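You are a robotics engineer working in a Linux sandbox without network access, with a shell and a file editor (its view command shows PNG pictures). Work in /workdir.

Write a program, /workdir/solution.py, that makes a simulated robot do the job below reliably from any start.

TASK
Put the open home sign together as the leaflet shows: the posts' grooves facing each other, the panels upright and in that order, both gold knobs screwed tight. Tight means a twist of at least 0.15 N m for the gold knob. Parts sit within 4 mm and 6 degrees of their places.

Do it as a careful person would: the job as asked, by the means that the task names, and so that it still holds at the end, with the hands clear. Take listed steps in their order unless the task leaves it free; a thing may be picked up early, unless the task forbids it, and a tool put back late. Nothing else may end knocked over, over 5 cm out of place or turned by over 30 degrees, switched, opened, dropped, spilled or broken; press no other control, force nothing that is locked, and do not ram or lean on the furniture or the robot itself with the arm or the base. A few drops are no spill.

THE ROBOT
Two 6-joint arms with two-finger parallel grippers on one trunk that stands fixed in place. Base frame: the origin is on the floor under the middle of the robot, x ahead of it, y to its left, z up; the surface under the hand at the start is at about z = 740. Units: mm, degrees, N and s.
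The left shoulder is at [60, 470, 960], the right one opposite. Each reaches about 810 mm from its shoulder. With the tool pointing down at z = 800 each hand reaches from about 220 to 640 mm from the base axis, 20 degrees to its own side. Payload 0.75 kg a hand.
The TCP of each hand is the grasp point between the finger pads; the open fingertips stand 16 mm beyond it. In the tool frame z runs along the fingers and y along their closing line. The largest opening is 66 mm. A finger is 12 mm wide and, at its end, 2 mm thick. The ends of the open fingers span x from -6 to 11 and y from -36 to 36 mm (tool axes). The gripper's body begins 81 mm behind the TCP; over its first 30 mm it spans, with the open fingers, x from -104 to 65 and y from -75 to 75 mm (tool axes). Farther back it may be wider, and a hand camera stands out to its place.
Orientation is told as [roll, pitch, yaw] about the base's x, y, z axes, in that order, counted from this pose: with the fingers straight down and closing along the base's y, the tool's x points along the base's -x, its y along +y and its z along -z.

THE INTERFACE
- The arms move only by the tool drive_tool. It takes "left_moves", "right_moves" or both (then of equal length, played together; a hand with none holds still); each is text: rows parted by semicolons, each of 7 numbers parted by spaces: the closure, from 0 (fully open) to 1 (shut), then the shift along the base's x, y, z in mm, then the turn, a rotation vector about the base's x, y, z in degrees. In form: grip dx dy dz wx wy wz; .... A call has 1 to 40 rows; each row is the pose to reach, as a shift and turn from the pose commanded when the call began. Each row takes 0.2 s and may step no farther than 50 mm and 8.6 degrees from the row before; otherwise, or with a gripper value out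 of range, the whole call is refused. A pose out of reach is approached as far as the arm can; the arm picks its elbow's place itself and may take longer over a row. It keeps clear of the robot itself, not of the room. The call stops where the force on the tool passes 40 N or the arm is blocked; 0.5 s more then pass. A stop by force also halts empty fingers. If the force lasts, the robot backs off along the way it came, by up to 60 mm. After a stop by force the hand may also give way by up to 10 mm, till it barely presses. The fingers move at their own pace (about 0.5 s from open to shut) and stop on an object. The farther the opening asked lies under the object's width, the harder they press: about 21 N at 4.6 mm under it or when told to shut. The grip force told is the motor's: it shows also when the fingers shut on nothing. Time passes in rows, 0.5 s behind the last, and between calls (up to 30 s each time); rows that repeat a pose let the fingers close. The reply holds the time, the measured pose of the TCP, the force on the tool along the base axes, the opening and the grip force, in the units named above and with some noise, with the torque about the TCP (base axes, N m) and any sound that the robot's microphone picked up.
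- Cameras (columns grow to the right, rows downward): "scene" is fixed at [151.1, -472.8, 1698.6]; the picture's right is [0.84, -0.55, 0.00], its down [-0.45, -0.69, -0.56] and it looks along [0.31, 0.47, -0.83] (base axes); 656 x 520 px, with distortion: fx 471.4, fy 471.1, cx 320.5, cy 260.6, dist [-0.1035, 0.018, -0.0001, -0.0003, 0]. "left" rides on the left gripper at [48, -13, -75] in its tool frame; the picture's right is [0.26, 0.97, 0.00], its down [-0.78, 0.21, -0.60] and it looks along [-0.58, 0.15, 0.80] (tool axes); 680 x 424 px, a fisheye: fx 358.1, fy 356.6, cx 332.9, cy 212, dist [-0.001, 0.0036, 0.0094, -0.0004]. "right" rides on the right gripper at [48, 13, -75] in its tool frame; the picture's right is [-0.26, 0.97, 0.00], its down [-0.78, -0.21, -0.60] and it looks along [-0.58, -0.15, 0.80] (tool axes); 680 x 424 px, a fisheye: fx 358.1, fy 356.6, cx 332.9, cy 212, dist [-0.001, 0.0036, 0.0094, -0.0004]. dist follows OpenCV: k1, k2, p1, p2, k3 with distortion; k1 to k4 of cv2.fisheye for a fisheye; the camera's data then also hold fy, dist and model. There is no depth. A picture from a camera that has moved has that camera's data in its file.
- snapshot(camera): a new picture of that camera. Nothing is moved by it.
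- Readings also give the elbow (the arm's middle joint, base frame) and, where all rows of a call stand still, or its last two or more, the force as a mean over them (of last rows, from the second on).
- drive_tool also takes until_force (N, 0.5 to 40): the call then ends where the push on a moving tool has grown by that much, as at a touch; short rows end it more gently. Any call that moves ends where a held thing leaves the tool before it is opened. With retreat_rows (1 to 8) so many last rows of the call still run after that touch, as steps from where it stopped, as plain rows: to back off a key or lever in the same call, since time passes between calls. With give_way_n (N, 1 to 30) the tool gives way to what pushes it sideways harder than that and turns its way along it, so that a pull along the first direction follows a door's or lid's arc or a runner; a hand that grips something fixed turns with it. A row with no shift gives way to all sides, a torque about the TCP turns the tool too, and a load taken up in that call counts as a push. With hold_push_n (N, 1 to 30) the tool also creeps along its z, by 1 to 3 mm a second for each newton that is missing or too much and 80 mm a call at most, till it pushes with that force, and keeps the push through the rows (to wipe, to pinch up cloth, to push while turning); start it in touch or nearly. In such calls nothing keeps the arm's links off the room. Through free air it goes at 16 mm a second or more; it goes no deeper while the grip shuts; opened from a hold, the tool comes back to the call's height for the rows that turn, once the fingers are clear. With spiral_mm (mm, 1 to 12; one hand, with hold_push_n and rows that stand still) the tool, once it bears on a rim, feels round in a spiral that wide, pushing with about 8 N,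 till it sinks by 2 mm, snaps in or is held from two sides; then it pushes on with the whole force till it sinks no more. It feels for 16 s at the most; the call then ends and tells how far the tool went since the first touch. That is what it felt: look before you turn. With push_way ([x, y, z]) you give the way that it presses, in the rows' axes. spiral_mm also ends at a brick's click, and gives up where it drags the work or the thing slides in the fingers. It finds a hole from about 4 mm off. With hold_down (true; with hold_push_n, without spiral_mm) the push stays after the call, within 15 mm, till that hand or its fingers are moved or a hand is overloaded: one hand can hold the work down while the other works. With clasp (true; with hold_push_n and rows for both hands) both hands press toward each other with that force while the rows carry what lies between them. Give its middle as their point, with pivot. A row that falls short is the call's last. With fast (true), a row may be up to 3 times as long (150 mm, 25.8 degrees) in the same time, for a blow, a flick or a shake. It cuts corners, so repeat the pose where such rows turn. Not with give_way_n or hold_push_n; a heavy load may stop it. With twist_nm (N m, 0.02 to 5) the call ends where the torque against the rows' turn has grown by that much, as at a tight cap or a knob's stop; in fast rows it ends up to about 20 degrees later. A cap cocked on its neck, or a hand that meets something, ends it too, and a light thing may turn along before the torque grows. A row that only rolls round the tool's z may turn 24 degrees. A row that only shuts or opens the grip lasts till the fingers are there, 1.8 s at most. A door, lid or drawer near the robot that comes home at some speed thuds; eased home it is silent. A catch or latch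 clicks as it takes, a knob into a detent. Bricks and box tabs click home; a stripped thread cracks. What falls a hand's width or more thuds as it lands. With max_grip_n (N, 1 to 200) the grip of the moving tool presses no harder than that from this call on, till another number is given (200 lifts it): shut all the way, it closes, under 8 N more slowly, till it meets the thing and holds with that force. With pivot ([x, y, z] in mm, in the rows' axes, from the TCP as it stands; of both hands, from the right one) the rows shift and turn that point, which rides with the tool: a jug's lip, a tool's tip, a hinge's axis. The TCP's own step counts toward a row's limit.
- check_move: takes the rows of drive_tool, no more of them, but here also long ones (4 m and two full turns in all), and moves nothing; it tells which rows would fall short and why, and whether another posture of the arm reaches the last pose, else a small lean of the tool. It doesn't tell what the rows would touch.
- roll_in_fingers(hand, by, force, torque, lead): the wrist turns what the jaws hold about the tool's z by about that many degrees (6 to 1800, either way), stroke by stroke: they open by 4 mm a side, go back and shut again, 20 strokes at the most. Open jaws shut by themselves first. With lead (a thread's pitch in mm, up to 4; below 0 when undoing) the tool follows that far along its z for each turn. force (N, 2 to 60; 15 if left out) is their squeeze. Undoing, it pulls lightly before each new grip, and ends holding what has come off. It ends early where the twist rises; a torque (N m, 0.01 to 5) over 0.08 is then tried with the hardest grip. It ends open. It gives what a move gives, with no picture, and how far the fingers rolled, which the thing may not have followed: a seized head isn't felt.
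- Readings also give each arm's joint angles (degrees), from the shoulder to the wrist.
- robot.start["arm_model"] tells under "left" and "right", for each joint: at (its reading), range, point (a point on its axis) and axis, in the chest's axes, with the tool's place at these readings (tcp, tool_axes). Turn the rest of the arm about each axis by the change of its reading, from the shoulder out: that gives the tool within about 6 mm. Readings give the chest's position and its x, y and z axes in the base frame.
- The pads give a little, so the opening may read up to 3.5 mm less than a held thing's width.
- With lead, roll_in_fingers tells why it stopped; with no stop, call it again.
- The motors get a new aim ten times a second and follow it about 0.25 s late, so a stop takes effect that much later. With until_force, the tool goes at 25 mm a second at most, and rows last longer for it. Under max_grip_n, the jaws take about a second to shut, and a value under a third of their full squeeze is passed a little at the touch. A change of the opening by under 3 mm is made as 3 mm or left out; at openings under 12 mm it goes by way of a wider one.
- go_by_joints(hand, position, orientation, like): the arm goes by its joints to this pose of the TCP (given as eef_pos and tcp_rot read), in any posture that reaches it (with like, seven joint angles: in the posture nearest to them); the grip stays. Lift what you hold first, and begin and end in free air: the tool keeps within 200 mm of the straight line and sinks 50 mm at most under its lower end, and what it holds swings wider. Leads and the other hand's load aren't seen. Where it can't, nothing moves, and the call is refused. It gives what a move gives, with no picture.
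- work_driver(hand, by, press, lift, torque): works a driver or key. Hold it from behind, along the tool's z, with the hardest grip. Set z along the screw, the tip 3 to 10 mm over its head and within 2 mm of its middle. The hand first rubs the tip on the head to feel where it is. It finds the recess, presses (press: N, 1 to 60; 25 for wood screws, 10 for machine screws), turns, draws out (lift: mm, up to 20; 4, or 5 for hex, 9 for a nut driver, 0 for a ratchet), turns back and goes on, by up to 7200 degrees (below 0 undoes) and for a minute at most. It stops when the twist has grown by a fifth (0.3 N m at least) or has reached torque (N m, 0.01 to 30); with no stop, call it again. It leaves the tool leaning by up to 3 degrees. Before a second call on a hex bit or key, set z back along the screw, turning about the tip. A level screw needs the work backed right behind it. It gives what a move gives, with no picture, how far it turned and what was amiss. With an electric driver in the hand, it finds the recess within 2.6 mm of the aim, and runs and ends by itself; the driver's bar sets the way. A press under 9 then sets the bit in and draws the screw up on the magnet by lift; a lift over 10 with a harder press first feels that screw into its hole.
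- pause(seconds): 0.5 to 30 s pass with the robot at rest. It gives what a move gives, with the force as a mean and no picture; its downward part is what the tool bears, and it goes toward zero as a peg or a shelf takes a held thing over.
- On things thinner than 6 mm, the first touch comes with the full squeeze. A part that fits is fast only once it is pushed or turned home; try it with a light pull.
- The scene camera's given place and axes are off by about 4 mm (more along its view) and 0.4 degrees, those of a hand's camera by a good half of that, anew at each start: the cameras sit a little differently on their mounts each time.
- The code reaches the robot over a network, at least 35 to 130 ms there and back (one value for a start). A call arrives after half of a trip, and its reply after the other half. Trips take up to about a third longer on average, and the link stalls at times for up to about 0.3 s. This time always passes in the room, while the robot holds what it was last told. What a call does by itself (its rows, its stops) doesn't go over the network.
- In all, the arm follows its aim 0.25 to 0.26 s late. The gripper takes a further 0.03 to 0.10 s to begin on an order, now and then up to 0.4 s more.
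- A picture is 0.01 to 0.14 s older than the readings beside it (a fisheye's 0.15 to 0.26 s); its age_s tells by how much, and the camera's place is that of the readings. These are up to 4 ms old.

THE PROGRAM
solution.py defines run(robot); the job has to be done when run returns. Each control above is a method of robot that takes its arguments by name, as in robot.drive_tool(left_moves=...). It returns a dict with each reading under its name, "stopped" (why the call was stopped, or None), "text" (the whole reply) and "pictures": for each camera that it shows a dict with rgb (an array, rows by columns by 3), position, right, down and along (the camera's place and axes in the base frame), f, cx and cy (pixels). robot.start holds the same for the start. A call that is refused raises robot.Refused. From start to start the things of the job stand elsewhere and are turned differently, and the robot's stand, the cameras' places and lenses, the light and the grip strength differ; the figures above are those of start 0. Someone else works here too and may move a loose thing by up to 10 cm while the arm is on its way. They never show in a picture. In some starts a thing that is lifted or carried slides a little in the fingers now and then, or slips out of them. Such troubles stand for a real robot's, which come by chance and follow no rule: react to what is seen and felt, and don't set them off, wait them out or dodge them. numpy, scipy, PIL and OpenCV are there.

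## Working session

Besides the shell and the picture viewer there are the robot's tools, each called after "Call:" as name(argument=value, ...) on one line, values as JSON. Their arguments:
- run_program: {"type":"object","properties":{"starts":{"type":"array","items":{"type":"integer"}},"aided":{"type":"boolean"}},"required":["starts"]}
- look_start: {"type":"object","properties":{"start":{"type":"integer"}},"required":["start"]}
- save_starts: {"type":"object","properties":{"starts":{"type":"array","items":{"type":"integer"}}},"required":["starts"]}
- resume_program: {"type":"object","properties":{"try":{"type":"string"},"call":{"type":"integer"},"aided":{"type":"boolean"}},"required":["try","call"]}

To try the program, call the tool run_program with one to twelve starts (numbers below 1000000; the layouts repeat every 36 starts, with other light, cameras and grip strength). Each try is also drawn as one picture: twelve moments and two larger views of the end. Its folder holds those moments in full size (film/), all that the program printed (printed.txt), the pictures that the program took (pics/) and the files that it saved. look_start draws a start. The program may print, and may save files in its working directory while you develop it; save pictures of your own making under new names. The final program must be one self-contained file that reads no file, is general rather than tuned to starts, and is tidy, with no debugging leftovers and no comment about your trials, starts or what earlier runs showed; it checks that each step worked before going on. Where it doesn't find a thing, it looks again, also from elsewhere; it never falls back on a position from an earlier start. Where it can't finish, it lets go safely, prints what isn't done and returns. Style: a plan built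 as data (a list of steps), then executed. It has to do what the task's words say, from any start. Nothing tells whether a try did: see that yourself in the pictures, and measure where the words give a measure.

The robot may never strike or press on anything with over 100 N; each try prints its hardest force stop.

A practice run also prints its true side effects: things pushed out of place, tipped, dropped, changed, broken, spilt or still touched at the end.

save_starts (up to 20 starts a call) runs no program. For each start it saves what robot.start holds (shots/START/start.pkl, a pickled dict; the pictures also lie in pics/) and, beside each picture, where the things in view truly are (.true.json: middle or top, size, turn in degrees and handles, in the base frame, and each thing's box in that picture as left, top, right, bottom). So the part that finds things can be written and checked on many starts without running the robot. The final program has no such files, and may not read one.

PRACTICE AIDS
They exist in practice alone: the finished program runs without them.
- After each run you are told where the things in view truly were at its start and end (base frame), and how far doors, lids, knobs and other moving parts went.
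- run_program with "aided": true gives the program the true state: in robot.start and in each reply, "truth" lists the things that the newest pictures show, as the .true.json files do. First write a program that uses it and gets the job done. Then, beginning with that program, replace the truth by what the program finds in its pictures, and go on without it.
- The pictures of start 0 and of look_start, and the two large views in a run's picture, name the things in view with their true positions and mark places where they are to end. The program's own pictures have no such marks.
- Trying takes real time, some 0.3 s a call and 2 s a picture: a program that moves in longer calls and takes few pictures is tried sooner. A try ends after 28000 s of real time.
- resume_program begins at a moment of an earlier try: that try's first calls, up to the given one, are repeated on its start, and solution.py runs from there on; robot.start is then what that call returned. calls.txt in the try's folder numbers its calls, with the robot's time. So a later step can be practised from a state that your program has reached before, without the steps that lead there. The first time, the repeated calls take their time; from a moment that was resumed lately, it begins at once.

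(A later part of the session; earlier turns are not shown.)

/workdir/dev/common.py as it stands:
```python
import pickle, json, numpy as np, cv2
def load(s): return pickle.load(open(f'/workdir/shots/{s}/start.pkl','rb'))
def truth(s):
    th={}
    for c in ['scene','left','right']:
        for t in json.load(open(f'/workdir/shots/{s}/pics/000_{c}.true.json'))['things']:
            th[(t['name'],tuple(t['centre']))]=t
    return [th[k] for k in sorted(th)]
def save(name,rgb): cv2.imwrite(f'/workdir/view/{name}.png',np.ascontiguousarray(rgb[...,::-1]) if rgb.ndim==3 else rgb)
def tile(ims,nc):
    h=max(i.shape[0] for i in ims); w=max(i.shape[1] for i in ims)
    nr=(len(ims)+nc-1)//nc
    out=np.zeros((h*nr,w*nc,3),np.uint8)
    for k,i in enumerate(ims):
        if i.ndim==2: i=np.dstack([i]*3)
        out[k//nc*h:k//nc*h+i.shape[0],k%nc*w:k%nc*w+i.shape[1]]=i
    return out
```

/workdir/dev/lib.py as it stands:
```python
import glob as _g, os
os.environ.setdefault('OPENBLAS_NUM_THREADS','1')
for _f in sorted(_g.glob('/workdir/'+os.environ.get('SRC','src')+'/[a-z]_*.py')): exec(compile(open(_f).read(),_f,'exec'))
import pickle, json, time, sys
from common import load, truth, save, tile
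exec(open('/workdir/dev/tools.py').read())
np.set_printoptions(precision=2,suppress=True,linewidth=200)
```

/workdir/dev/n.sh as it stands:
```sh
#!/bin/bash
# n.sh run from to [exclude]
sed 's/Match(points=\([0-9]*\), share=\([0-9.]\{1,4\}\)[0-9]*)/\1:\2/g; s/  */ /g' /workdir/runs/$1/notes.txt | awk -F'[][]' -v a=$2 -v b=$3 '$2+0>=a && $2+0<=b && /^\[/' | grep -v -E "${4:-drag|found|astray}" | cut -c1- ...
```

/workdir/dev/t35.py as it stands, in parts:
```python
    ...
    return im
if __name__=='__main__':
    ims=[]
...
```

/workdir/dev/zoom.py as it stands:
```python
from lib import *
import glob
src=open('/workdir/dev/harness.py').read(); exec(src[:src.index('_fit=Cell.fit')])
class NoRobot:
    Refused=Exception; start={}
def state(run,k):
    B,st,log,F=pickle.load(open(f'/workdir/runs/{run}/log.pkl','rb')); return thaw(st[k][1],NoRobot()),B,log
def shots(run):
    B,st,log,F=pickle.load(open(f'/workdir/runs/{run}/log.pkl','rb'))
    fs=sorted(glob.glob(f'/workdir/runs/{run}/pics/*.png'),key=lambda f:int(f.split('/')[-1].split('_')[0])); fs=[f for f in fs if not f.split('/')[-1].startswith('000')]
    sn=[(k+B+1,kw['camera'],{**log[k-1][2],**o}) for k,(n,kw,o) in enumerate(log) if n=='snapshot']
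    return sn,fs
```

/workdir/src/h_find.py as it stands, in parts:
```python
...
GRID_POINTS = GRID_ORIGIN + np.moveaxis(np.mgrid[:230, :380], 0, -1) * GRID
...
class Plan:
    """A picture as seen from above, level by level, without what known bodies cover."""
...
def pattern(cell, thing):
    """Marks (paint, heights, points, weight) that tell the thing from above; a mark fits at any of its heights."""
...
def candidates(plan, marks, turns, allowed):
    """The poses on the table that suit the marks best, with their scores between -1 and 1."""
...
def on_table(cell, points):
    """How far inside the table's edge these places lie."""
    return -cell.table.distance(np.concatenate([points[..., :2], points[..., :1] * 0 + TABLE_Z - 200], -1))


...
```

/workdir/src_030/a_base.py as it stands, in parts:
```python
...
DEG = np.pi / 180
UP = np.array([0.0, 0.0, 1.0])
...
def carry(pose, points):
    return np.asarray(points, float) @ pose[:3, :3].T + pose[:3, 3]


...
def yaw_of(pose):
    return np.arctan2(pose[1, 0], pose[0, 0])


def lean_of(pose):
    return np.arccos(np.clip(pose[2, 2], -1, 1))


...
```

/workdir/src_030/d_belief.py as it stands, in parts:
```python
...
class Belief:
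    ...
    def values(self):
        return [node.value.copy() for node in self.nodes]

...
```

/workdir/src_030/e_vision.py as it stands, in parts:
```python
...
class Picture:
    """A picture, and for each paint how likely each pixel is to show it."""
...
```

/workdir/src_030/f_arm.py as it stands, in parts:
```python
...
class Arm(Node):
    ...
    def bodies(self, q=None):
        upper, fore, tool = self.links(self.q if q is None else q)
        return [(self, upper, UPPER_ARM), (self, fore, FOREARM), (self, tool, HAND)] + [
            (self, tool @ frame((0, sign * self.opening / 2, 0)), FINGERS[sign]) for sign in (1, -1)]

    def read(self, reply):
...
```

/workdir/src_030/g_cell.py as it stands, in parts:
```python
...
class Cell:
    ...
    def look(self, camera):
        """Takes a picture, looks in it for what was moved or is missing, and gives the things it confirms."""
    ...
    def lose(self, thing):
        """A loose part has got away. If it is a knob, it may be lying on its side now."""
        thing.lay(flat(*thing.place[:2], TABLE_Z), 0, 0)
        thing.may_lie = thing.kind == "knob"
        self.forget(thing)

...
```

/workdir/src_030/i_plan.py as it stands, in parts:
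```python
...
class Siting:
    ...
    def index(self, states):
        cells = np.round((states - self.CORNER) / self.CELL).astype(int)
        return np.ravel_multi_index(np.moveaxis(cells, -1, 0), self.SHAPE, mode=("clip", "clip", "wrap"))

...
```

```bash
cd /workdir; cat src/f_arm.py; sed -n 1,150p src/d_belief.py | sed -n '/^class Thing/,$p'
```

```text
# ---------------------------------------------------------------- moving an arm

class Arm(Node):
    """An arm. As a node it is the tool's true pose: the readings, corrected by their estimated errors.

    The joints rest off their command by their sag and by friction against the way they came.
    Moves allow for both, and what is left over corrects the arm's idea of its own command.
    """

    PLAY = spread(0.35, 0.06)
    SAG = np.array([0, 0.145, 0.11, 0, 0, 0]) * DEG
    FRICTION = np.array([0.125, 0.25, 0.3, 0.15, 0.19, 0.12]) * DEG
    FRICTION_BY_LOAD = np.array([0, 0.065, 0, 0, 0, 0]) * DEG
    USUAL_LOAD = np.array([0, 6.5, 3.4, 0, 0, 0])
    STRETCH, SLACK = 599.0, -4.5

    def __init__(self, cell, side):
        belief, start = cell.belief, cell.robot.start
        super().__init__(belief, None, np.eye(4), self.PLAY)
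        self.cell, self.side, self.link = cell, side, Linkage(start, side)
        self.base = Node(belief, None, frame(self.link.shoulder), spread(2.5, 0.22))
        self.offsets = Numbers(belief, np.array([1.3, 0.7, 1.0, 3.0, 1.5, 3.5]) * DEG)
        self.flex = Numbers(belief, np.array([0, 0.05, 0.25, 0.5, 0.5, 0]) * DEG)
        reading, picture = pose_from_reading(start, side), start["pictures"][side]
        self.camera = Camera(belief, side, picture, self, inverse(reading) @ camera_pose(picture),
                             spread((1.9, 1.9, 3.2), 0.25))
        self.q = self.link.joints(reading)
        self.opening = start[side + "_gripper_width"]
        self.closure = 1 - min(self.opening / FULL_OPENING, 1)
        self.held, self.reserved, self.twist = None, [], 0.0
        self.lose_command()

    def __repr__(self):
        return self.side + " arm"

    @property
    def other(self):
        return self.cell.arms[SIDES[self.side == "left"]]

    def errors(self, q):
        return self.offsets.value + self.flex.value * (self.link.load(q) - self.USUAL_LOAD)

    def links(self, q):
        """True frames of the upper arm, the forearm and the tool at these readings."""
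        stand = self.base.value @ frame(-self.link.shoulder)
        upper, fore, _, tool = self.link.links(q + self.errors(q))
        return stand @ upper, stand @ fore, stand @ tool @ self.value

    @property
    def pose(self):
        return self.links(self.q)[2]

    def twists(self):
        points, lines = self.link.axes(self.q + self.errors(self.q))
        joints = np.vstack([np.cross(points, lines).T, lines.T])
        out = self.base.twists()
        out[:, self.offsets.part] = joints
        out[:, self.flex.part] = joints * (self.link.load(self.q) - self.USUAL_LOAD)
        out[:, self.part] = adjoint(self.pose)
        return out

    def unbent(self, poses):
        return frame(self.link.shoulder) @ inverse(self.base.value) @ poses @ inverse(self.value)

    def joints(self, pose):
        """The readings at which the tool truly has this pose."""
        q = self.link.joints(self.unbent(pose))
        return q - self.errors(q - self.offsets.value)

    def spare(self, poses):
        """How far inside the arm's reach the poses lie, in mm; a degree of a joint counts as four."""
        poses = self.unbent(poses)
        return np.minimum(self.STRETCH - self.link.span(poses),
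                          self.link.margin(self.link.joints(poses) - self.offsets.value) * 4 / DEG)

    def reaches(self, poses, spare=0.0):
        return self.spare(poses) > spare

    def bodies(self, q=None):
        upper, fore, tool = self.links(self.q if q is None else q)
        return [(self, upper, UPPER_ARM), (self, fore, FOREARM), (self, tool, HAND)] + [
            (self, tool @ frame((0, sign * self.opening / 2, 0)), FINGERS[sign]) for sign in (1, -1)]

    def read(self, reply):
        q = self.link.joints(pose_from_reading(reply, self.side))
        kept = np.exp(-np.abs(q - self.q) @ (500, 500, 400, 200, 200, 100) / 300)
        self.value = moved(np.eye(4), gap(np.eye(4), self.value) * kept)
        self.belief.fade(self.part, kept, self.PLAY)
        self.loosen(spread(0.02, 0.01))
        self.q, self.opening = q, reply[self.side + "_gripper_width"]
        self.twist = -self.link.pose(q)[:3, 2] @ reply[self.side + "_torque"]

    def lag(self, q, way, push=0.0):
        load = self.link.load(q, push)
        return way * (self.FRICTION + self.FRICTION_BY_LOAD * np.abs(load)) - self.SAG * load

    def lose_command(self):
        self.command = self.q + self.lag(self.q, 0)
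        self.command_doubt = np.full(6, 30.0)

    def rows(self, start, end):
        """The way from one command to the next, in steps that a row can take."""
        step = gap(self.link.pose(start), self.link.pose(end))
        turn_limit = 23 if np.array_equal(start[:5], end[:5]) else 8
        return np.linspace(start, end, int(max(size(step[:3]) / 44, size(step[3:]) / (turn_limit * DEG))) + 2)[1:]

    def drive(self, commands, **options):
        """Plays joint commands as rows of drive_tool. True if the twist that was asked for ended them."""
        commands = [row for start, end in zip([self.command, *commands], commands) for row in self.rows(start, end)]
        while commands:
            origin, rows = self.link.pose(self.command), []
            for command in commands[:40]:
                step = gap(origin, self.link.pose(command)) / spread(1, 1)
                if size(step[3:]) > 150:
                    break
                rows.append(" ".join(f"{number:.4f}" for number in (self.closure, *step)))
            reply = self.cell.call("drive_tool", **{self.side + "_moves": ";".join(rows)}, **options)
            self.command, commands = commands[len(rows) - 1], commands[len(rows):]
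            stop = reply["stopped"] or ("out of reach" if "out of reach" in reply["text"] else "")
            if stop:
                self.lose_command()
                if "torque grew" in stop:
                    self.command = self.q
                    return True
                raise Trouble(f"the {self} stopped: {stop}")
        return False

    def spaced(self, path, pace):
        """Joint rows along a path, about pace mm apart, starting and ending gently."""
        path = np.vstack([np.linspace(a, b, 9)[:-1] for a, b in zip(path, path[1:])] + [path[-1]])
        poses = [self.link.pose(q) for q in path]
        steps = [gap(a, b) for a, b in zip(poses, poses[1:])]
        along = np.cumsum([0] + [max(size(step[:3]) / pace, size(step[3:]) / (min(pace / 5, 6) * DEG), 1e-6)
                                 for step in steps])
        count = int(np.ceil(along[-1])) + 2
        marks = np.cumsum(np.minimum(np.minimum(np.arange(count) + 1, count - np.arange(count)), 2.5))
        return np.array([np.interp(marks / marks[-1] * along[-1], along, column) for column in path.T]).T

    def follow(self, path, pace=36.0, free=True):
        """Goes along joint readings. In free air, where it ends up tells where the command lies."""
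        way, turned_at, commands = np.zeros(6), self.q, []
        for q in self.spaced([self.q, *path], pace):
            moving = np.abs(q - turned_at) > 0.04 * DEG
            way, turned_at = np.where(moving, np.sign(q - turned_at), way), np.where(moving, q, turned_at)
            commands.append(q + self.lag(q, way))
        goal = path[-1]
        self.drive(commands + [commands[-1]] * 2 + [goal + self.lag(goal, 0)] * free)
        if free:
            gain = np.abs(way) * self.command_doubt / (self.command_doubt + 1)
            self.command = self.command + gain * (self.q - goal)
            self.command_doubt = self.command_doubt * (1 - gain) + 0.1

    def line(self, goal):
        """Joint readings along the straight way to a pose."""
        start = self.pose
        step = gap(start, goal)
        count = int(max(size(step[:3]) / 12, size(step[3:]) / (4 * DEG))) + 1
        return [self.joints(moved(start, step * k / count)) for k in range(1, count + 1)]

    def slide(self, goal, pace=12.0, free=True):
        if not self.reaches(goal, self.SLACK - 0.5):
            raise Trouble(f"the {self} can't reach that far")
        self.follow(self.line(goal), pace, free)

    def miss(self, goal, points, upward=0.3):
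        """How far these points of the tool lie from where the goal has them; of the height, only that share counts."""
        return np.linalg.norm((carry(goal, points) - carry(self.pose, points)) * (1, 1, upward), axis=1).max()

    def aim(self, goal, points=(PAD,), tolerance=0.8, upward=0.3):
        """Corrects till the points are in place. The joints move in small jerks, so it may take some goes."""
        for attempt in range(12):
            if self.miss(goal, points, upward) < tolerance * (1 + attempt / 10):
                return
            if attempt > 2 and self.place[2] > goal[2, 3] + 4.5:
                raise Trouble(f"something is in the way of the {self}")
            self.slide(goal, 6.0)

    def roll(self, angle, step, **options):
        """Turns the last joint alone. True if the twist ended it; the arm's weight then rests on the work."""
        angles = np.linspace(self.command[5], angle, int(abs(angle - self.command[5]) / step) + 2)[1:]
        return self.drive([np.r_[self.command[:5], angle] for angle in angles], **options)

    def relax(self, push=0.0):
        """Sets the command to what holds the arm where it is, pressing down with so many N and no more."""
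        self.drive([self.q + self.lag(self.q, 0, push)] * 2)

    def release(self, opening):
        """Opens the fingers while a push fades, so that the tool neither drops nor pulls the part up."""
        self.closure = 1 - opening / FULL_OPENING
        self.drive(np.linspace(self.command, self.q + self.lag(self.q, 0), 4)[1:])

    def grip(self, opening):
        self.closure = 1 - opening / FULL_OPENING
        self.drive([self.command] * 3)
class Thing(Node):
    """A part, or something else on the table. Its parent is what holds it."""

    def __init__(self, belief, name, kind):
        super().__init__(belief, None, np.eye(4), np.zeros(6))
        self.name, self.kind, self.solids = name, kind, SHAPES[kind]
        self.hull = HULLS[kind]
        self.known = self.checked = self.seated = self.may_lie = False
        self.home, self.faces = None, [quarter * np.pi / 2 for quarter in range(4)]

    def __repr__(self):
        return self.name

    @property
    def lies(self):
        return lean_of(self.pose) > 45 * DEG

    def nudge(self, shift, degrees):
        """Allows for a motion along the table."""
        round_ = self.kind == "knob" and not self.lies
        self.loosen(spread((shift, shift, 0), (0, 0, 0 if round_ else degrees)), frame(axes=self.pose[:3, :3].T))

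    def lay(self, pose, shift, degrees):
        """Takes the thing to rest on the table, at about this pose."""
        self.put(None, pose, spread(0.1, 0.05))
        self.nudge(shift, degrees)

    def jolt(self, share=1.0):
        """Allows for a slide in the fingers, a push along the table or a lift from the seat."""
        if isinstance(self.parent, Arm):
            self.loosen(spread((4, 0.3, 4), (0.7, 5, 0.7)) * share, inverse(self.value) @ frame(PAD))
        elif self.parent is None:
            self.nudge(9 * share, 5 * share)
        else:
            self.loosen(spread((2, 2, 5), 2.5) * share)
```

```bash
cd /workdir; cat src/h_find.py
```

```text
# ---------------------------------------------------------------- finding things

CLEAR_MATCH = 0.8
GRID = 4.0
GRID_ORIGIN = np.array([100.0, -760.0])
GRID_POINTS = GRID_ORIGIN + np.moveaxis(np.mgrid[:230, :380], 0, -1) * GRID
SPOTS = np.insert(GRID_POINTS[30:160:5, 40:-39:5], 2, TABLE_Z + 15, 2)


def hidden(camera, bodies):
    """For each spot on the table, whether a knob there would be too far off, or even partly out of sight."""
    rays, distance = unit(SPOTS - camera.place), np.linalg.norm(SPOTS - camera.place, axis=2)
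    covered = cast(camera.place, rays.reshape(-1, 3), bodies)[0].reshape(distance.shape) < distance
    far = (distance > 420) & (camera.parent is not None)
    return ndimage.maximum_filter(covered | far | ~camera.inside(camera.project(SPOTS), 5), 3)


class Plan:
    """A picture as seen from above, level by level, without what known bodies cover."""

    def __init__(self, picture, bodies):
        self.picture, self.levels, camera = picture, {}, picture.camera
        self.free = np.ones(picture.rgb.shape[:2], np.float32)
        eye = inverse(camera.pose)
        for _, pose, solids in bodies:
            for solid in solids:
                points = carry(pose, solid.points)
                points = ((points[:, None] + points[None]) / 2).reshape(-1, 3) if len(points) < 20 else points
                points = points[carry(eye, points)[:, 2] > 8]
                if solid.paint != TABLE and len(points) > 2:
                    spots = np.clip(camera.project(points), -2000, 2000).astype(np.int32)
                    cv2.fillConvexPoly(self.free, cv2.convexHull(spots), 0.0)

    def layer(self, paint, height):
        """For each cell at this height: the chance of the paint less one half, 0 where nothing is seen."""
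        if height not in self.levels:
            points = np.dstack([GRID_POINTS, np.full(GRID_POINTS.shape[:2], TABLE_Z + height)])
            spots = self.picture.camera.project(points)
            ahead = carry(inverse(self.picture.camera.pose), points)[..., 2] > 30
            self.levels[height] = spots, sample(self.free, spots) * ahead
        spots, free = self.levels[height]
        return (sample(self.picture.chance(paint), spots) - 0.5) * free


def patch(length, width, step=8.0):
    xs, ys = (np.linspace(-side / 2, side / 2, int(side / step) + 1) * (side > step) for side in (length, width))
    return np.array(list(itertools.product(xs, ys)))


def border(length, width, step=8.0):
    points = patch(length, width, step)
    return points[(np.abs(points) > np.array([length, width]) / 2 - 0.1).any(1)]


def pattern(cell, thing):
    """Marks (paint, heights, points, weight) that tell the thing from above; a mark fits at any of its heights."""
    length, width, height = np.ptp(thing.solids[0].points, axis=0)
    paint, top = thing.solids[0].paint, round(height)
    face = patch(length - 10, width - 10, min(8, width / 5))
    marks = [(paint, [top], face, 0.6), (GLARING.get(paint, paint), [top], face, 0.4),
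             (TABLE, [0, top], border(length + 16, width + 16), 1.0)]
    if thing.kind == "foot":
        marks.append((GOLD, [top], np.vstack([border(27, 27, 6) + (x, 0) for x in (-SOCKET_X, SOCKET_X)]), 0.5))
    for part in cell.family(thing)[1:]:
        length, _, height = np.ptp(part.hull.points, axis=0)
        points = carry(part.value, np.c_[patch(length - 14, 0), patch(length - 14, 0)[:, 0] * 0])[:, :2]
        shares = (0.5, 0.8) if part.kind == "post" else (0.75,)
        marks += [(part.solids[0].paint, [round(part.value[2, 3] + height * share)], points, 0.25) for share in shares]
    return marks


def candidates(plan, marks, turns, allowed):
    """The poses on the table that suit the marks best, with their scores between -1 and 1."""
    layers = [np.max([plan.layer(paint, height) for height in heights], 0).astype(np.float32)
              for paint, heights, _, _ in marks]
    best, best_yaw = np.full(allowed.shape, -1.0), np.zeros(allowed.shape)
    for yaw in turns:
        score = 0
        for layer, (_, _, points, weight) in zip(layers, marks):
            cells = np.round(points @ about_z(yaw)[:2, :2].T / GRID).astype(int)
            reach = np.abs(cells).max()
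            kernel = np.zeros((2 * reach + 1, 2 * reach + 1), np.float32)
            np.add.at(kernel, tuple((cells + reach).T), weight / len(cells))
            score = score + cv2.filter2D(layer, -1, kernel, borderType=cv2.BORDER_CONSTANT)
        score = np.where(allowed, 2 * score / sum(abs(mark[3]) for mark in marks), -1)
        best_yaw[score > best], best = yaw, np.maximum(best, score)
    peaks = np.argwhere((best == ndimage.maximum_filter(best, 9)) & (best > 0))
    found = [(best[i, j], flat(*GRID_POINTS[i, j], TABLE_Z, best_yaw[i, j])) for i, j in peaks]
    return sorted(found, key=lambda candidate: -candidate[0])[:3]


def find_table(cell, picture):
    """Takes the table's top as the convex hull of what the scene camera shows of it."""
    top = ndimage.binary_opening(Plan(picture, []).layer(TABLE, 0) > 0, iterations=3)
    labels, count = ndimage.label(top)
    areas = ndimage.sum(top, labels, np.arange(1, count + 1))
    if count and areas.max() > 3000:
        points = GRID_POINTS[np.isin(labels, 1 + np.flatnonzero(areas > 600))]
        if cell.table is not None:
            points = np.vstack([points, cell.table.points[:, :2]])
        corners = cv2.approxPolyDP(cv2.convexHull(points.astype(np.float32)), 4.0, True)[:, 0]
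        cell.table = Solid([(x, y, z) for x, y in corners for z in (TABLE_Z - 400, TABLE_Z - 0.1)], TABLE, False)


def on_table(cell, points):
    """How far inside the table's edge these places lie."""
    return -cell.table.distance(np.concatenate([points[..., :2], points[..., :1] * 0 + TABLE_Z - 200], -1))


def find_leaflet(cell, picture):
    """Keeps the best match of the leaflet so far; the arms have to stay clear of it."""
    leaflet, half = cell["leaflet"], LEAFLET_WIDTH / 2
    if cell.table is None or cell.leaflet_score > CLEAR_MATCH:
        return
    marks = [(TABLE, [0], patch(LEAFLET_WIDTH, 0) - (0, 10), 1.5)]
    for z in (8, 45, 90, 170):
        y = z * LEAFLET_LEAN / LEAFLET_HEIGHT
        marks += [(WHITE, [z], patch(LEAFLET_WIDTH - 20, 0) + (0, y), 0.4),
                  (WHITE, [z], np.array([(8 - half, y), (half - 8, y)]), 0.15),
                  (WHITE, [z], np.array([(-12 - half, y), (half + 12, y)]), -0.15)]
    plan = Plan(picture, [body for body in cell.bodies() if body[0] is not leaflet])
    for score, pose in candidates(plan, marks, np.arange(-180, 180, 4) * DEG, on_table(cell, GRID_POINTS) > 60):
        if score > cell.leaflet_score:
            note("found", leaflet, score, pose[:2, 3], yaw_of(pose) / DEG)
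            leaflet.known, leaflet.value, cell.leaflet_score = True, pose, score


def stock(cell, holder):
    """Puts into the belief what the block or the stand holds at the start."""
    if holder.kind == "block":
        load = [(name, frame((0, y, BLOCK_FLOOR))) for name, y in
                (("first post", -BLOCK_HOLE_Y), ("second post", BLOCK_HOLE_Y))]
    else:
        load = [(name, frame((0, y, SLOT_FLOOR))) for name, (_, _, y) in PANELS.items() if holder.kind == "stand"]
    for name, pose in load:
        cell[name].put(holder, pose, spread((1.5 if holder.kind == "stand" else 0.4, 0.4, 0.3), 0.5))
        cell[name].known = True


def find(cell, picture, thing):
    """Looks for a thing that stands on the table: all over it, or near where it was if it was known."""
    if cell.table is None or thing.kind in ("post", *PANELS):
        return False
    belief, known, family = cell.belief, thing.known, cell.family(thing)
    allowed = (on_table(cell, GRID_POINTS) > -60) & (floor_space(cell, family) > (8 if thing.kind == "knob" else -1))
    turns = np.arange(0, 2 * np.pi if thing.kind == "stand" else np.pi, 4 * DEG) - np.pi
    if known:
        allowed &= np.linalg.norm(GRID_POINTS - thing.place[:2], axis=2) < 150
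        turns = yaw_of(thing.pose) + np.arange(-88, 89, 4) * DEG
    else:
        stock(cell, thing)
        family = cell.family(thing)
    plan = Plan(picture, [body for body in cell.bodies() if body[0] not in family])
    start, cov = belief.values(), belief.cov.copy()
    for score, pose in candidates(plan, pattern(cell, thing), [0.0] if thing.kind == "knob" else turns, allowed):
        if score > (0.14 if thing.kind == "stand" else 0.45 if thing.kind in ("rail", "knob") and not known else 0.3):
            thing.known = True
            thing.lay(pose, 6, 3)
            if thing.may_lie:
                try_postures(cell, picture, thing)
            seen = cell.fit(picture, family)[0]
            if thing in seen and (score > 0.3 or 2 * len(seen) > len(family)):
                note("found", thing, score, known)
                return True
            belief.restore(start)
            belief.cov = cov.copy()
    for member in family:
        member.known = known
    return False


def try_postures(cell, picture, knob):
    """Gives a knob that may have fallen over the way of standing or lying that suits the picture best."""
    belief, middle = cell.belief, carry(knob.pose, UP * KNOB_HEIGHT / 2)[:2]
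    values, cov, trials = belief.values(), belief.cov, []
    lying = [flat(*middle, TABLE_Z, heading * DEG) @ ON_ITS_SIDE for heading in range(0, 360, 30)]
    for pose in [flat(*middle, TABLE_Z)] + lying:
        belief.cov = cov.copy()
        knob.lay(pose, 3, 12)
        result = match(belief, picture, [knob], cell.bodies, cell.random)[1][knob]
        trials.append((result.share + 0.03 * (not knob.lies), result.points, knob.pose))
        belief.restore(values)
        if not result.points:
            break
    belief.cov = cov
    share, points, pose = max(trials, key=lambda trial: trial[0])
    note("postures", knob, picture.camera.name, points, np.array([trial[0] for trial in trials]) * 10)
    clear = share > 0.75 and points > 35 if knob.checked else share > 0.6
    if clear and pose[:3, 2] @ knob.pose[:3, 2] < np.cos(20 * DEG):
        knob.lay(pose, 2, 5)


def read_faces(cell, picture, post):
    """Of the faces that may have the post's groove, drops those that look plain, or keeps the one with its shadow."""
    camera = picture.camera
    stripes = [[(POST_WIDTH / 2, y, z) for z in range(40, 150, 5)] for y in (-6.7, -1.5, 0, 1.5, 6.7)]
    for face in post.faces:
        pose = post.pose @ frame(axes=about_z(face))
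        ahead, aside, _ = carry(inverse(pose), camera.place)
        if len(post.faces) == 1 or abs(aside) > 2 * (ahead - POST_WIDTH / 2):
            continue
        points = carry(pose, stripes)
        spots, distance = camera.project(points), np.linalg.norm(points - camera.place, axis=2)
        depth = cast(camera.place, unit(points - camera.place).reshape(-1, 3), cell.bodies())[0]
        clear = ((np.abs(depth.reshape(distance.shape) - distance) < 1) & camera.inside(spots, 5)).all(0)
        clear &= np.linalg.norm(spots[0] - spots[-1], axis=1) > 8
        if clear.sum() >= 6:
            light = np.log(sample(picture.contrast, spots[:, clear])[..., 0] + 1)
            shade = np.median(light[[0, -1]].min(0) - light[1:-1], 1).max()
            post.faces = [face] if shade > 0.2 else [other for other in post.faces if other != face or shade > 0.05]
```

```bash
cd /workdir; bash dev/n.sh 030_start49 602 625 zzz; for n in 43 44 45 46 47 51 68 70 71; do echo == $n; grep -E "TROUBLE|CAUGHT|MOVED" runs/030_start$n/notes.txt | grep -v -E "FAKE|foot has been" | sed 's/  */ /g' | cut -c1-190; done; sed -n '/^def match/,$p' src/e_vision.py
```

```text
[602] TROUBLE the left arm stopped: stopped in row 8 (left hand): the held thing left the tool; the commanded pose is now the measured one
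[602] FORGET rail
[608] found rail 0.47 False
[613] TROUBLE no grasp brings the rail to its place
[619] TROUBLE no grasp brings the rail to its place
[623] TROUBLE no grasp brings the rail to its place
== 43
[72] MOVED second knob
== 44
== 45
[538] MOVED rail
== 46
[56] MOVED first knob
[63] MOVED first knob
== 47
[64] TROUBLE the foot is not to be seen
[424] CAUGHT white panel
== 51
== 68
[422] CAUGHT blue panel
[441] CAUGHT blue panel
[465] CAUGHT blue panel
[494] CAUGHT blue panel
[796] MOVED first knob
== 70
== 71
[559] TROUBLE the left arm stopped: stopped in row 9 (left hand): the held thing left the tool; the commanded pose is now the measured one
def match(belief, picture, things, bodies, random):
    """Fits the belief to a picture. Gives the new covariance and how well each thing's outline agrees."""
    start, root = belief.values(), belief.root()
    outline = Outline(picture.camera, things, bodies())
    if len(outline.own) < 6:
        return belief.cov, {thing: Match(0, 0.0) for thing in things}
    guess = outline.search(picture, root, random)
    information = np.eye(len(guess))
    for round_, limit in enumerate([4.0, 3.0, 2.2, 1.6, 1.2, 1.0, 1.0]):
        belief.restore(start, root @ guess)
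        if round_ in (0, 2, 5):
            outline = Outline(picture.camera, things, bodies())
            if len(outline.own) < 6:
                return belief.cov, {thing: Match(0, 0.0) for thing in things}
        spots, normals, scale, motion = outline.linearise()
        rows = np.einsum("ni,nij->nj", normals, motion) @ root
        width = np.minimum(np.sqrt(np.square(rows).sum(1) + 1 + (0.3 * scale) ** 2), limit * (1 + 0.2 * scale))
        offset, clarity = outline.measure(picture, spots, normals, width)
        weight = clarity * outline.weights(scale)
        step = np.zeros(len(guess))
        for _ in range(4):
            miss = (offset - rows @ step) / width
            trust = weight / (1 + (miss / 0.9) ** 2) ** 2
            information = np.eye(len(guess)) + rows.T @ (rows * trust[:, None])
            step = np.linalg.solve(information, rows.T @ (trust * offset) - guess)
        guess = guess + step
    belief.restore(start, root @ guess)
    outline.miss, outline.clarity = offset - rows @ step, clarity
    picture.outline = outline
    agrees = (np.abs(outline.miss) < 1.0 + 0.35 * scale) & (clarity > 0.25)
    result = {}
    for k, thing in enumerate(things):
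        mine = (outline.owner == k) & ~outline.crease
        result[thing] = Match(int(mine.sum()), float(agrees[mine].mean()) if mine.any() else 0.0)
    return root @ np.linalg.solve(information, root.T), result
```

```bash
cd /workdir/dev; python - <<'E'
from lib import *
im=cv2.imread('/workdir/runs/030_start49/o608_scene.jpg')[...,::-1]
save('s',im[200:900,100:1100])
E
```

```text
(no output)
```

View /workdir/view/s.png

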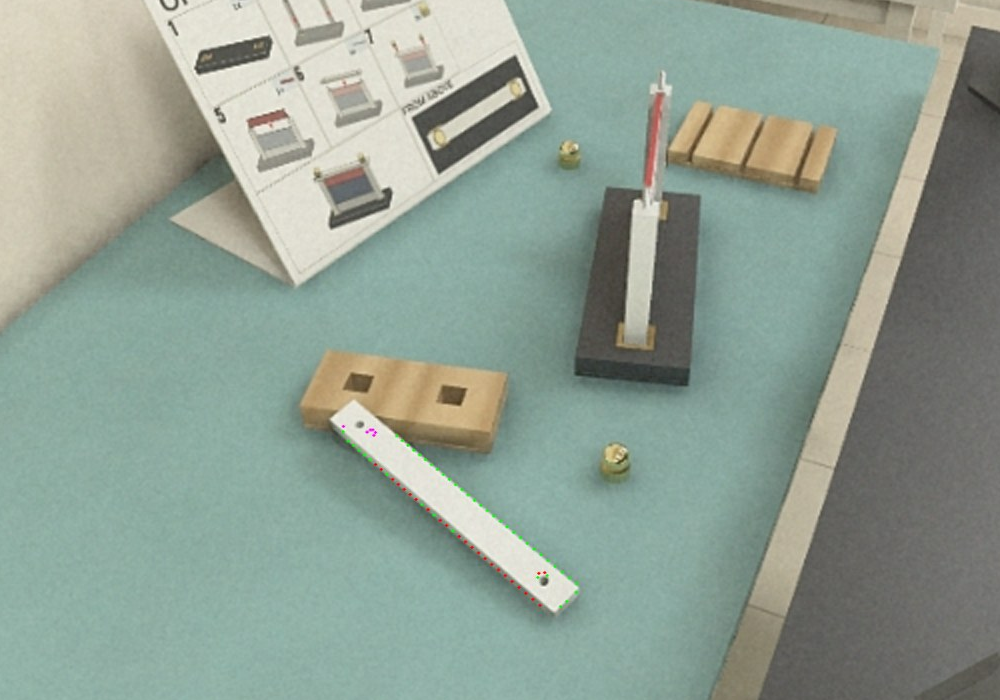

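```bash
cd /workdir; bash dev/n.sh 030_start68 365 530 | grep -v -E "view|err" | cut -c1-140; bash dev/n.sh 030_start47 40 80 found | grep -v drag | cut -c1-140;  bash dev/n.sh 030_start71 548 600 zz | cut -c1-140 | head -24; cat dev/lib.py | head -20; cat dev/replay.py | head -30
```

```text
[373] gripped blue panel 3.90 0.51 lean 0.00
[389] TROUBLE FAKE
[394] jolted blue panel 60:0.61 60:0.83 [-0.5 -1. 0.3 0.8 -0.5 -0.1]
[398] jolted first knob 36:0.55 35:0.88 [-0.3 1.6 -0. -0. 0. 0. ]
[418] aimed [[ 0. 0.2 0.3] [-0. 0.3 0.4]] [ 0. -0. 0.]
[421] stuck -10.94 [ 2.3 0.7 7.4 0.1 -0.8 0. ]
[422] CAUGHT blue panel
[437] aimed [[-0.1 0.1 2. ] [ 0.2 0. 1.7]] [-0. -0. 0.]
[440] stuck -12.05 [ 2.6 -0.2 7.1 0. -0.9 -0.2]
[441] CAUGHT blue panel
[462] aimed [[ 0.7 0.6 -0.7] [-0. 0.7 -1. ]] [0.1 0.7 0. ]
[464] stuck -8.91 [ 2.5 0.4 6.1 0. -0.7 -0. ]
[465] CAUGHT blue panel
[490] aimed [[-0.1 -1. 0.7] [ 0.3 -1.1 1. ]] [ 0.4 -0.6 0. ]
[493] stuck -11.31 [ 2.5 -0.7 7.1 0.1 -0.7 0.1]
[494] CAUGHT blue panel
[513] aimed [[-0.7 -0.5 1.1] [-0.4 -0.6 1.5]] [-0.7 0.1 0. ]
[519] sunk [[ 0.2 -0.1 0. ] [ 0.2 -0.1 -1.3]]
[527] placed blue panel True 0.57 [ 0.1 0. -0.6 0.3 -0.2 -0.2] []
[44] seated [0.3 0.1 1.7]
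[58] astray right [foot] seen 4
[61] astray right [foot] seen 4
[64] astray right [foot] seen 2
[64] TROUBLE the foot is not to be seen
[70] astray scene [foot] seen 10
[75] jolted block 116:0.63 113:0.93 [ 0.1 -0.4 -0. 0. 0. 0.6]
[75] plan inf 9.22 [('right', 1, 180), ('left', -1, 180)]
[549] jolted block 83:0.61 82:0.97 [-0.1 -0.6 -0. 0. -0. -0.2]
[553] last look rail True 0.40
[558] gripped rail 25.00 1.23 lean 0.00
[559] TROUBLE the left arm stopped: stopped in row 9 (left hand): the held thing left the tool; the commanded pose is now the measured one
[559] FORGET rail
[566] found rail 0.99 False
[571] jolted first knob 32:0.53 29:0.75 [ 1.3 -0.2 -0. -0. 0. -0. ]
[571] move rail 0.00 left arm True tilt 0.00 [ 5. 0. 17.5] [332. 51.3 900.9]
[579] jolted block 64:0.31 63:0.98 [-0.6 -1.9 -0. 0. -0. -1.2]
[579] last look rail True 0.63
[584] gripped rail 25.00 0.67 lean 0.00
[587] left err 1.0,0.4,1.0 zspan 12.7/13 True
[592] jolted second knob 44:0.79 42:0.95 [ 1.1 -0. -0. 0. -0. -0. ]
[592] right err 0.7,0.3,0.3 zspan 12.1/12 True
[592] view rail True 0.78
[595] right err 0.5,0.3,0.6 zspan 12.3/12 True
[595] astray right [blue panel] seen 7
[595] view rail True 0.62
[598] right err 0.2,0.3,0.8 zspan 12.4/12 True
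[598] view rail True 0.53
import glob as _g, os
os.environ.setdefault('OPENBLAS_NUM_THREADS','1')
for _f in sorted(_g.glob('/workdir/'+os.environ.get('SRC','src')+'/[a-z]_*.py')): exec(compile(open(_f).read(),_f,'exec'))
import pickle, json, time, sys
from common import load, truth, save, tile
exec(open('/workdir/dev/tools.py').read())
np.set_printoptions(precision=2,suppress=True,linewidth=200)
# replay a run's logged replies against the current code, as long as the calls agree
from zoom import *
class Diverged(Exception): pass
class Replay:
    Refused=ZeroDivisionError
    def __init__(s,run):
        s.B,s.st,s.log,_=pickle.load(open(f'/workdir/runs/{run}/log.pkl','rb')); s.k=0
        s.sn,s.fs=shots(run); s.start=pickle.loads(s.st[min(k for k in s.st if k!='end')][1])['start']
        for c,p in s.start['pictures'].items(): p['rgb']=np.zeros(p['rgb'],np.uint8)
    def __getattr__(s,n):
        def f(**kw):
            m,kw0,o=s.log[s.k]; s.k+=1
            if m!=n or kw0.get('camera')!=kw.get('camera'): raise Diverged((s.k,m,n))
            if n=='snapshot':
                o={**o,'pictures':{c:{**p,'rgb':cv2.imread(s.fs[[x[0] for x in s.sn].index(s.k+s.B)])[...,::-1].copy()} for c,p in o['pictures'].items()}}
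            return o
        return f
```

```bash
cd /workdir/dev; cat > t40.py <<'E'
from zoom import *
def note(*a): print('  ',*a)
def at(run,step,n):
    cell,B,log=state(run,step); sn,fs=shots(run); k=[s[0] for s in sn].index(n)
    for a in cell.arms.values(): a.read(sn[k][2])
    cam=cell.scene if sn[k][1]=='scene' else cell.arms[sn[k][1]].camera
    rgb=cv2.imread(fs[k])[...,::-1].copy(); cell.snapshot=lambda c: Picture(c,rgb)
    return cell,cam,rgb,sn[k][2]
if __name__=='__main__':
  for run,n in (('030_start49',608),('030_start49',619),('030_start71',566)):
    cell,cam,rgb,o=at(run,10,n)
    rail=cell['rail']; cell.lose(rail)
    pic=Picture(cam,rgb); plan=Plan(pic,cell.bodies())
    for s,p in candidates(plan,pattern(cell,rail),np.arange(0,np.pi,4*DEG),on_table(cell,GRID_POINTS)>-60): print(s,p[:3,3],yaw_of(p)/DEG,on_table(cell,p[:3,3]))
    t=time.time(); seen=cell.look(cam); print(rail in seen,rail.known,carry(rail.pose,UP*6),yaw_of(rail.pose)/DEG,lean_of(rail.pose)/DEG,time.time()-t,[(t['centre'],t['yaw']) for t in o['truth'] if 'rail' in t['name']])
E
python t40.py; grep -n "ON_ITS_SIDE\|^RAIL\|^KNOB\|^POST\|^STUD\|^PAD\|^FINGER_ENDS\|^BLOCK\|^FOOT\|^STAND" ../src/b_shapes.py ../src/a_base.py; sed -n '/^class Node/,/^class Numbers/p' ../src/d_belief.py; sed -n '/    def search/,/^def match/p' ../src/e_vision.py
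```

```text
0.8854563236236572 [428. 264. 740.] 160.0 199.89999999999998
0.46481266617774963 [932. 236. 740.] 92.0 -1.19853999999998
0.4545023739337921 [ 196. -484.  740.] 92.0 -11.21141
True True [937.1 236.3 746. ] -90.1055039561723 0.0006785867919147977 0.9738273620605469 [([441.0, 263.0, 760.0], -19.0)]
0.8867369294166565 [428. 264. 740.] 160.0 199.89999999999998
0.4633324146270752 [932. 236. 740.] 92.0 -1.19853999999998
0.4527934789657593 [ 196. -416.  740.] 92.0 -10.972049999999996
True True [437.9 257.6 746. ] -21.283459176284826 0.0022073283611916306 0.9415948390960693 [([441.0, 263.0, 760.0], -19.0)]
0.9907443523406982 [384. 448. 740.] 12.0 172.90045
0.4653097093105316 [ 944. -336.  740.] 88.0 -15.176229999999919
0.43346983194351196 [948. 628. 740.] 88.0 -12.775189999999952
True True [385.6 449.9 746. ] -167.20480561993017 0.0024590329216148876 1.0499355792999268 [([382.0, 454.0, 746.0], 13.0)]
../src/b_shapes.py:6:FOOT_SIZE = (270.0, 100.0, 24.0)
../src/b_shapes.py:9:POST_WIDTH, POST_HEIGHT, STUD_TOP = 20.0, 155.0, 175.0
../src/b_shapes.py:10:BLOCK_HOLE_Y, BLOCK_FLOOR = 40.0, 6.0
../src/b_shapes.py:12:BLOCK_SIZE, STAND_SIZE = (70.0, 160.0, 28.0), (120.0, 170.0, 19.0)
../src/b_shapes.py:16:RAIL_SIZE = (244.0, 26.0, 12.0)
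../src/b_shapes.py:17:KNOB_RADIUS, KNOB_FLATS, KNOB_HEIGHT = 12.5, 23.0, 29.0
../src/b_shapes.py:18:ON_ITS_SIDE = frame((-KNOB_HEIGHT / 2, 0, KNOB_FLATS / 2), about_y(np.pi / 2))
../src/b_shapes.py:139:PAD = np.array([5.0, 0.0, 7.0])
../src/b_shapes.py:140:FINGER_ENDS = np.array([(-1.0, 0.0, 15.5), (11.0, 0.0, 16.0)])
class Node:
    """A frame whose pose in its parent's frame is estimated."""

    def __init__(self, belief, parent, value, spread):
        self.belief, self.parent, self.value, self.last_put = belief, parent, value, value
        self.part = belief.add(self, spread)

    @property
    def pose(self):
        return self.value if self.parent is None else self.parent.pose @ self.value

    @property
    def place(self):
        return self.pose[:3, 3]

    def twists(self):
        """How the frame moves with each estimated quantity."""
        out = np.zeros((6, len(self.belief.cov))) if self.parent is None else self.parent.twists()
        out[:, self.part] += adjoint(self.pose)
        return out

    def absorb(self, change):
        self.value = self.value @ frame(change[:3], turn(change[3:]))

    def hang_on(self, parent):
        """Lets the frame ride with another one from now on, where it is."""
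        pose, twists = self.pose, self.twists()
        if parent is not None:
            twists = twists - parent.twists()
        change = np.eye(len(self.belief.cov))
        change[self.part] = np.linalg.solve(adjoint(pose), twists)
        self.belief.cov = change @ self.belief.cov @ change.T
        self.parent, self.value = parent, pose if parent is None else inverse(parent.pose) @ pose

    def put(self, parent, value, spread):
        self.parent, self.value, self.last_put = parent, value, value
        self.belief.fade(self.part, 0.0, spread)

    def loosen(self, spread, own=np.eye(4)):
        """Allows for a motion of unknown size, along the axes of a frame that rides with this one."""
        motion = adjoint(own) * spread
        self.belief.cov[self.part, self.part] += motion @ motion.T

    def slopes(self, other, points):
        """How these points of the frame move against the other frame with each estimated quantity."""
        twists = self.twists() - other.twists()
        return np.vstack([twists[:3] + np.cross(twists[3:].T, point).T for point in carry(self.pose, points)])

    def expect(self, other, own, spread):
        """Takes in that the frame own, which rides with this one, lies in the other as far as spread is finite."""
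        miss, known, cov = inverse(self.pose @ own) @ other.pose, np.isfinite(spread), self.belief.cov
        rows = np.linalg.solve(adjoint(self.pose @ own), self.twists() - other.twists())[known]
        gain = cov @ rows.T @ np.linalg.inv(rows @ cov @ rows.T + np.diag(np.square(spread[known])))
        self.belief.restore(self.belief.values(), gain @ np.r_[miss[:3, 3], turn_vector(miss[:3, :3])][known])
        self.belief.cov = cov - gain @ rows @ cov


def spread(shift, degrees):
    return np.r_[np.broadcast_to(shift, 3), np.broadcast_to(degrees, 3) * DEG].astype(float)


class Thing(Node):
    """A part, or something else on the table. Its parent is what holds it."""

    def __init__(self, belief, name, kind):
        super().__init__(belief, None, np.eye(4), np.zeros(6))
        self.name, self.kind, self.solids = name, kind, SHAPES[kind]
        self.hull = HULLS[kind]
        self.known = self.checked = self.seated = self.may_lie = False
        self.home, self.faces = None, [quarter * np.pi / 2 for quarter in range(4)]

    def __repr__(self):
        return self.name

    @property
    def lies(self):
        return lean_of(self.pose) > 45 * DEG

    def nudge(self, shift, degrees):
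        """Allows for a motion along the table."""
        round_ = self.kind == "knob" and not self.lies
        self.loosen(spread((shift, shift, 0), (0, 0, 0 if round_ else degrees)), frame(axes=self.pose[:3, :3].T))

    def lay(self, pose, shift, degrees):
        """Takes the thing to rest on the table, at about this pose."""
        self.put(None, pose, spread(0.1, 0.05))
        self.nudge(shift, degrees)

    def jolt(self, share=1.0):
        """Allows for a slide in the fingers, a push along the table or a lift from the seat."""
        if isinstance(self.parent, Arm):
            self.loosen(spread((4, 0.3, 4), (0.7, 5, 0.7)) * share, inverse(self.value) @ frame(PAD))
        elif self.parent is None:
            self.nudge(9 * share, 5 * share)
        else:
            self.loosen(spread((2, 2, 5), 2.5) * share)


    def search(self, picture, root, random):
        """The guess, in units of root, that lays the outline best on the borders of its paints."""
        spots, normals, _, motion = self.linearise()
        border = np.flatnonzero(~self.crease & (self.own != STEEL))
        border = border[::len(border) // 350 + 1]
        if len(border) < 8:
            return np.zeros(root.shape[1])
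        spots, normals, paints = spots[border], normals[border], self.own[border]
        motion = (motion[border] @ root).reshape(-1, root.shape[1])
        extent, basis = np.linalg.eigh(motion.T @ motion / len(border))
        count = int(np.clip((extent > 0.25).sum(), 1, 10))
        basis = basis[:, -count:]
        ways = (motion @ basis).T
        mean, cov = np.zeros(count), np.eye(count) * 1.5
        for _ in range(8):
            width = np.sqrt(np.trace(ways.T[::7] @ cov @ ways[:, ::7]) / len(ways.T[::7]))
            if width < 0.7:
                break
            blur = 6 if width > 14 else 3 if width > 4 else 1.5
            guesses = np.vstack([mean, random.multivariate_normal(mean, cov, 1500 if width > 8 else 400)])
            there = spots + (guesses @ ways).reshape(len(guesses), -1, 2)
            score = -0.15 * np.square(guesses).sum(1)
            for paint in np.unique(paints):
                mine, chance = paints == paint, picture.chance(paint, blur)
                step = normals[mine] * blur
                inner, outer = there[:, mine] - step, there[:, mine] + step
                score += ((sample(chance, inner) - sample(chance, outer)) * self.camera.inside(outer, 0)).sum(1)
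            best = guesses[np.argsort(-score)[:25]]
            mean, cov = best[:8].mean(0), np.cov(best.T).reshape(count, count) * 0.8 + cov * 0.08
        return basis @ mean

    def measure(self, picture, spots, normals, width):
        """Offset along the normals of the edge that suits each point best, and how clear it is."""
        reach = np.ceil(min(2.5 * width.max(), 14) + 3)
        steps = np.arange(-reach, reach + 0.1, 0.5)
        lines = spots[:, None] + steps[None, :, None] * normals[:, None]
        along = normals[:, None, ::-1] * (1, -1)
        profile = sum(sample(picture.contrast, lines + along * k) for k in (-1.3, 0, 1.3)) / 3
        strength = np.zeros(lines.shape[:2])
        strength[:, 1:-1] = np.linalg.norm(profile[:, 2:] - profile[:, :-2], axis=2)
        suits = np.ones(lines.shape[:2])
        for paint in np.unique(self.own):
            mine = self.own == paint
            chance = sample(picture.chance(paint), lines[mine])
            inner, outer = np.roll(chance, 3, 1), np.roll(chance, -4, 1)
            if paint == STEEL:
                rising = np.gradient(profile[mine, :, 0], axis=1) > 0
                suits[mine] = np.where(rising, 1.0, 0.01)
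            else:
                suits[mine] = (0.03 + inner) * (0.08 + np.where(self.crease[mine, None], outer, 1 - outer))
        peak = (strength >= np.roll(strength, 1, 1)) & (strength > np.roll(strength, -1, 1)) & (strength > 2.2)
        peak &= self.camera.inside(lines, 1.5) & (np.abs(steps) < reach - 2)
        clarity = np.minimum(strength / 9, 1) * np.minimum(suits * 2, 1) * peak
        score = clarity * strength ** 0.3 * np.exp(-0.5 * (steps / width[:, None]) ** 2)
        k = np.clip(score.argmax(1), 1, len(steps) - 2)
        rows = np.arange(len(k))
        before, here, after = strength[rows, k - 1], strength[rows, k], strength[rows, k + 1]
        fine = np.clip(0.5 * (before - after) / (before - 2 * here + after - 1e-6), -0.5, 0.5)
        return steps[k] + 0.5 * fine, clarity[rows, k]


Match = namedtuple("Match", "points share")


def match(belief, picture, things, bodies, random):
```

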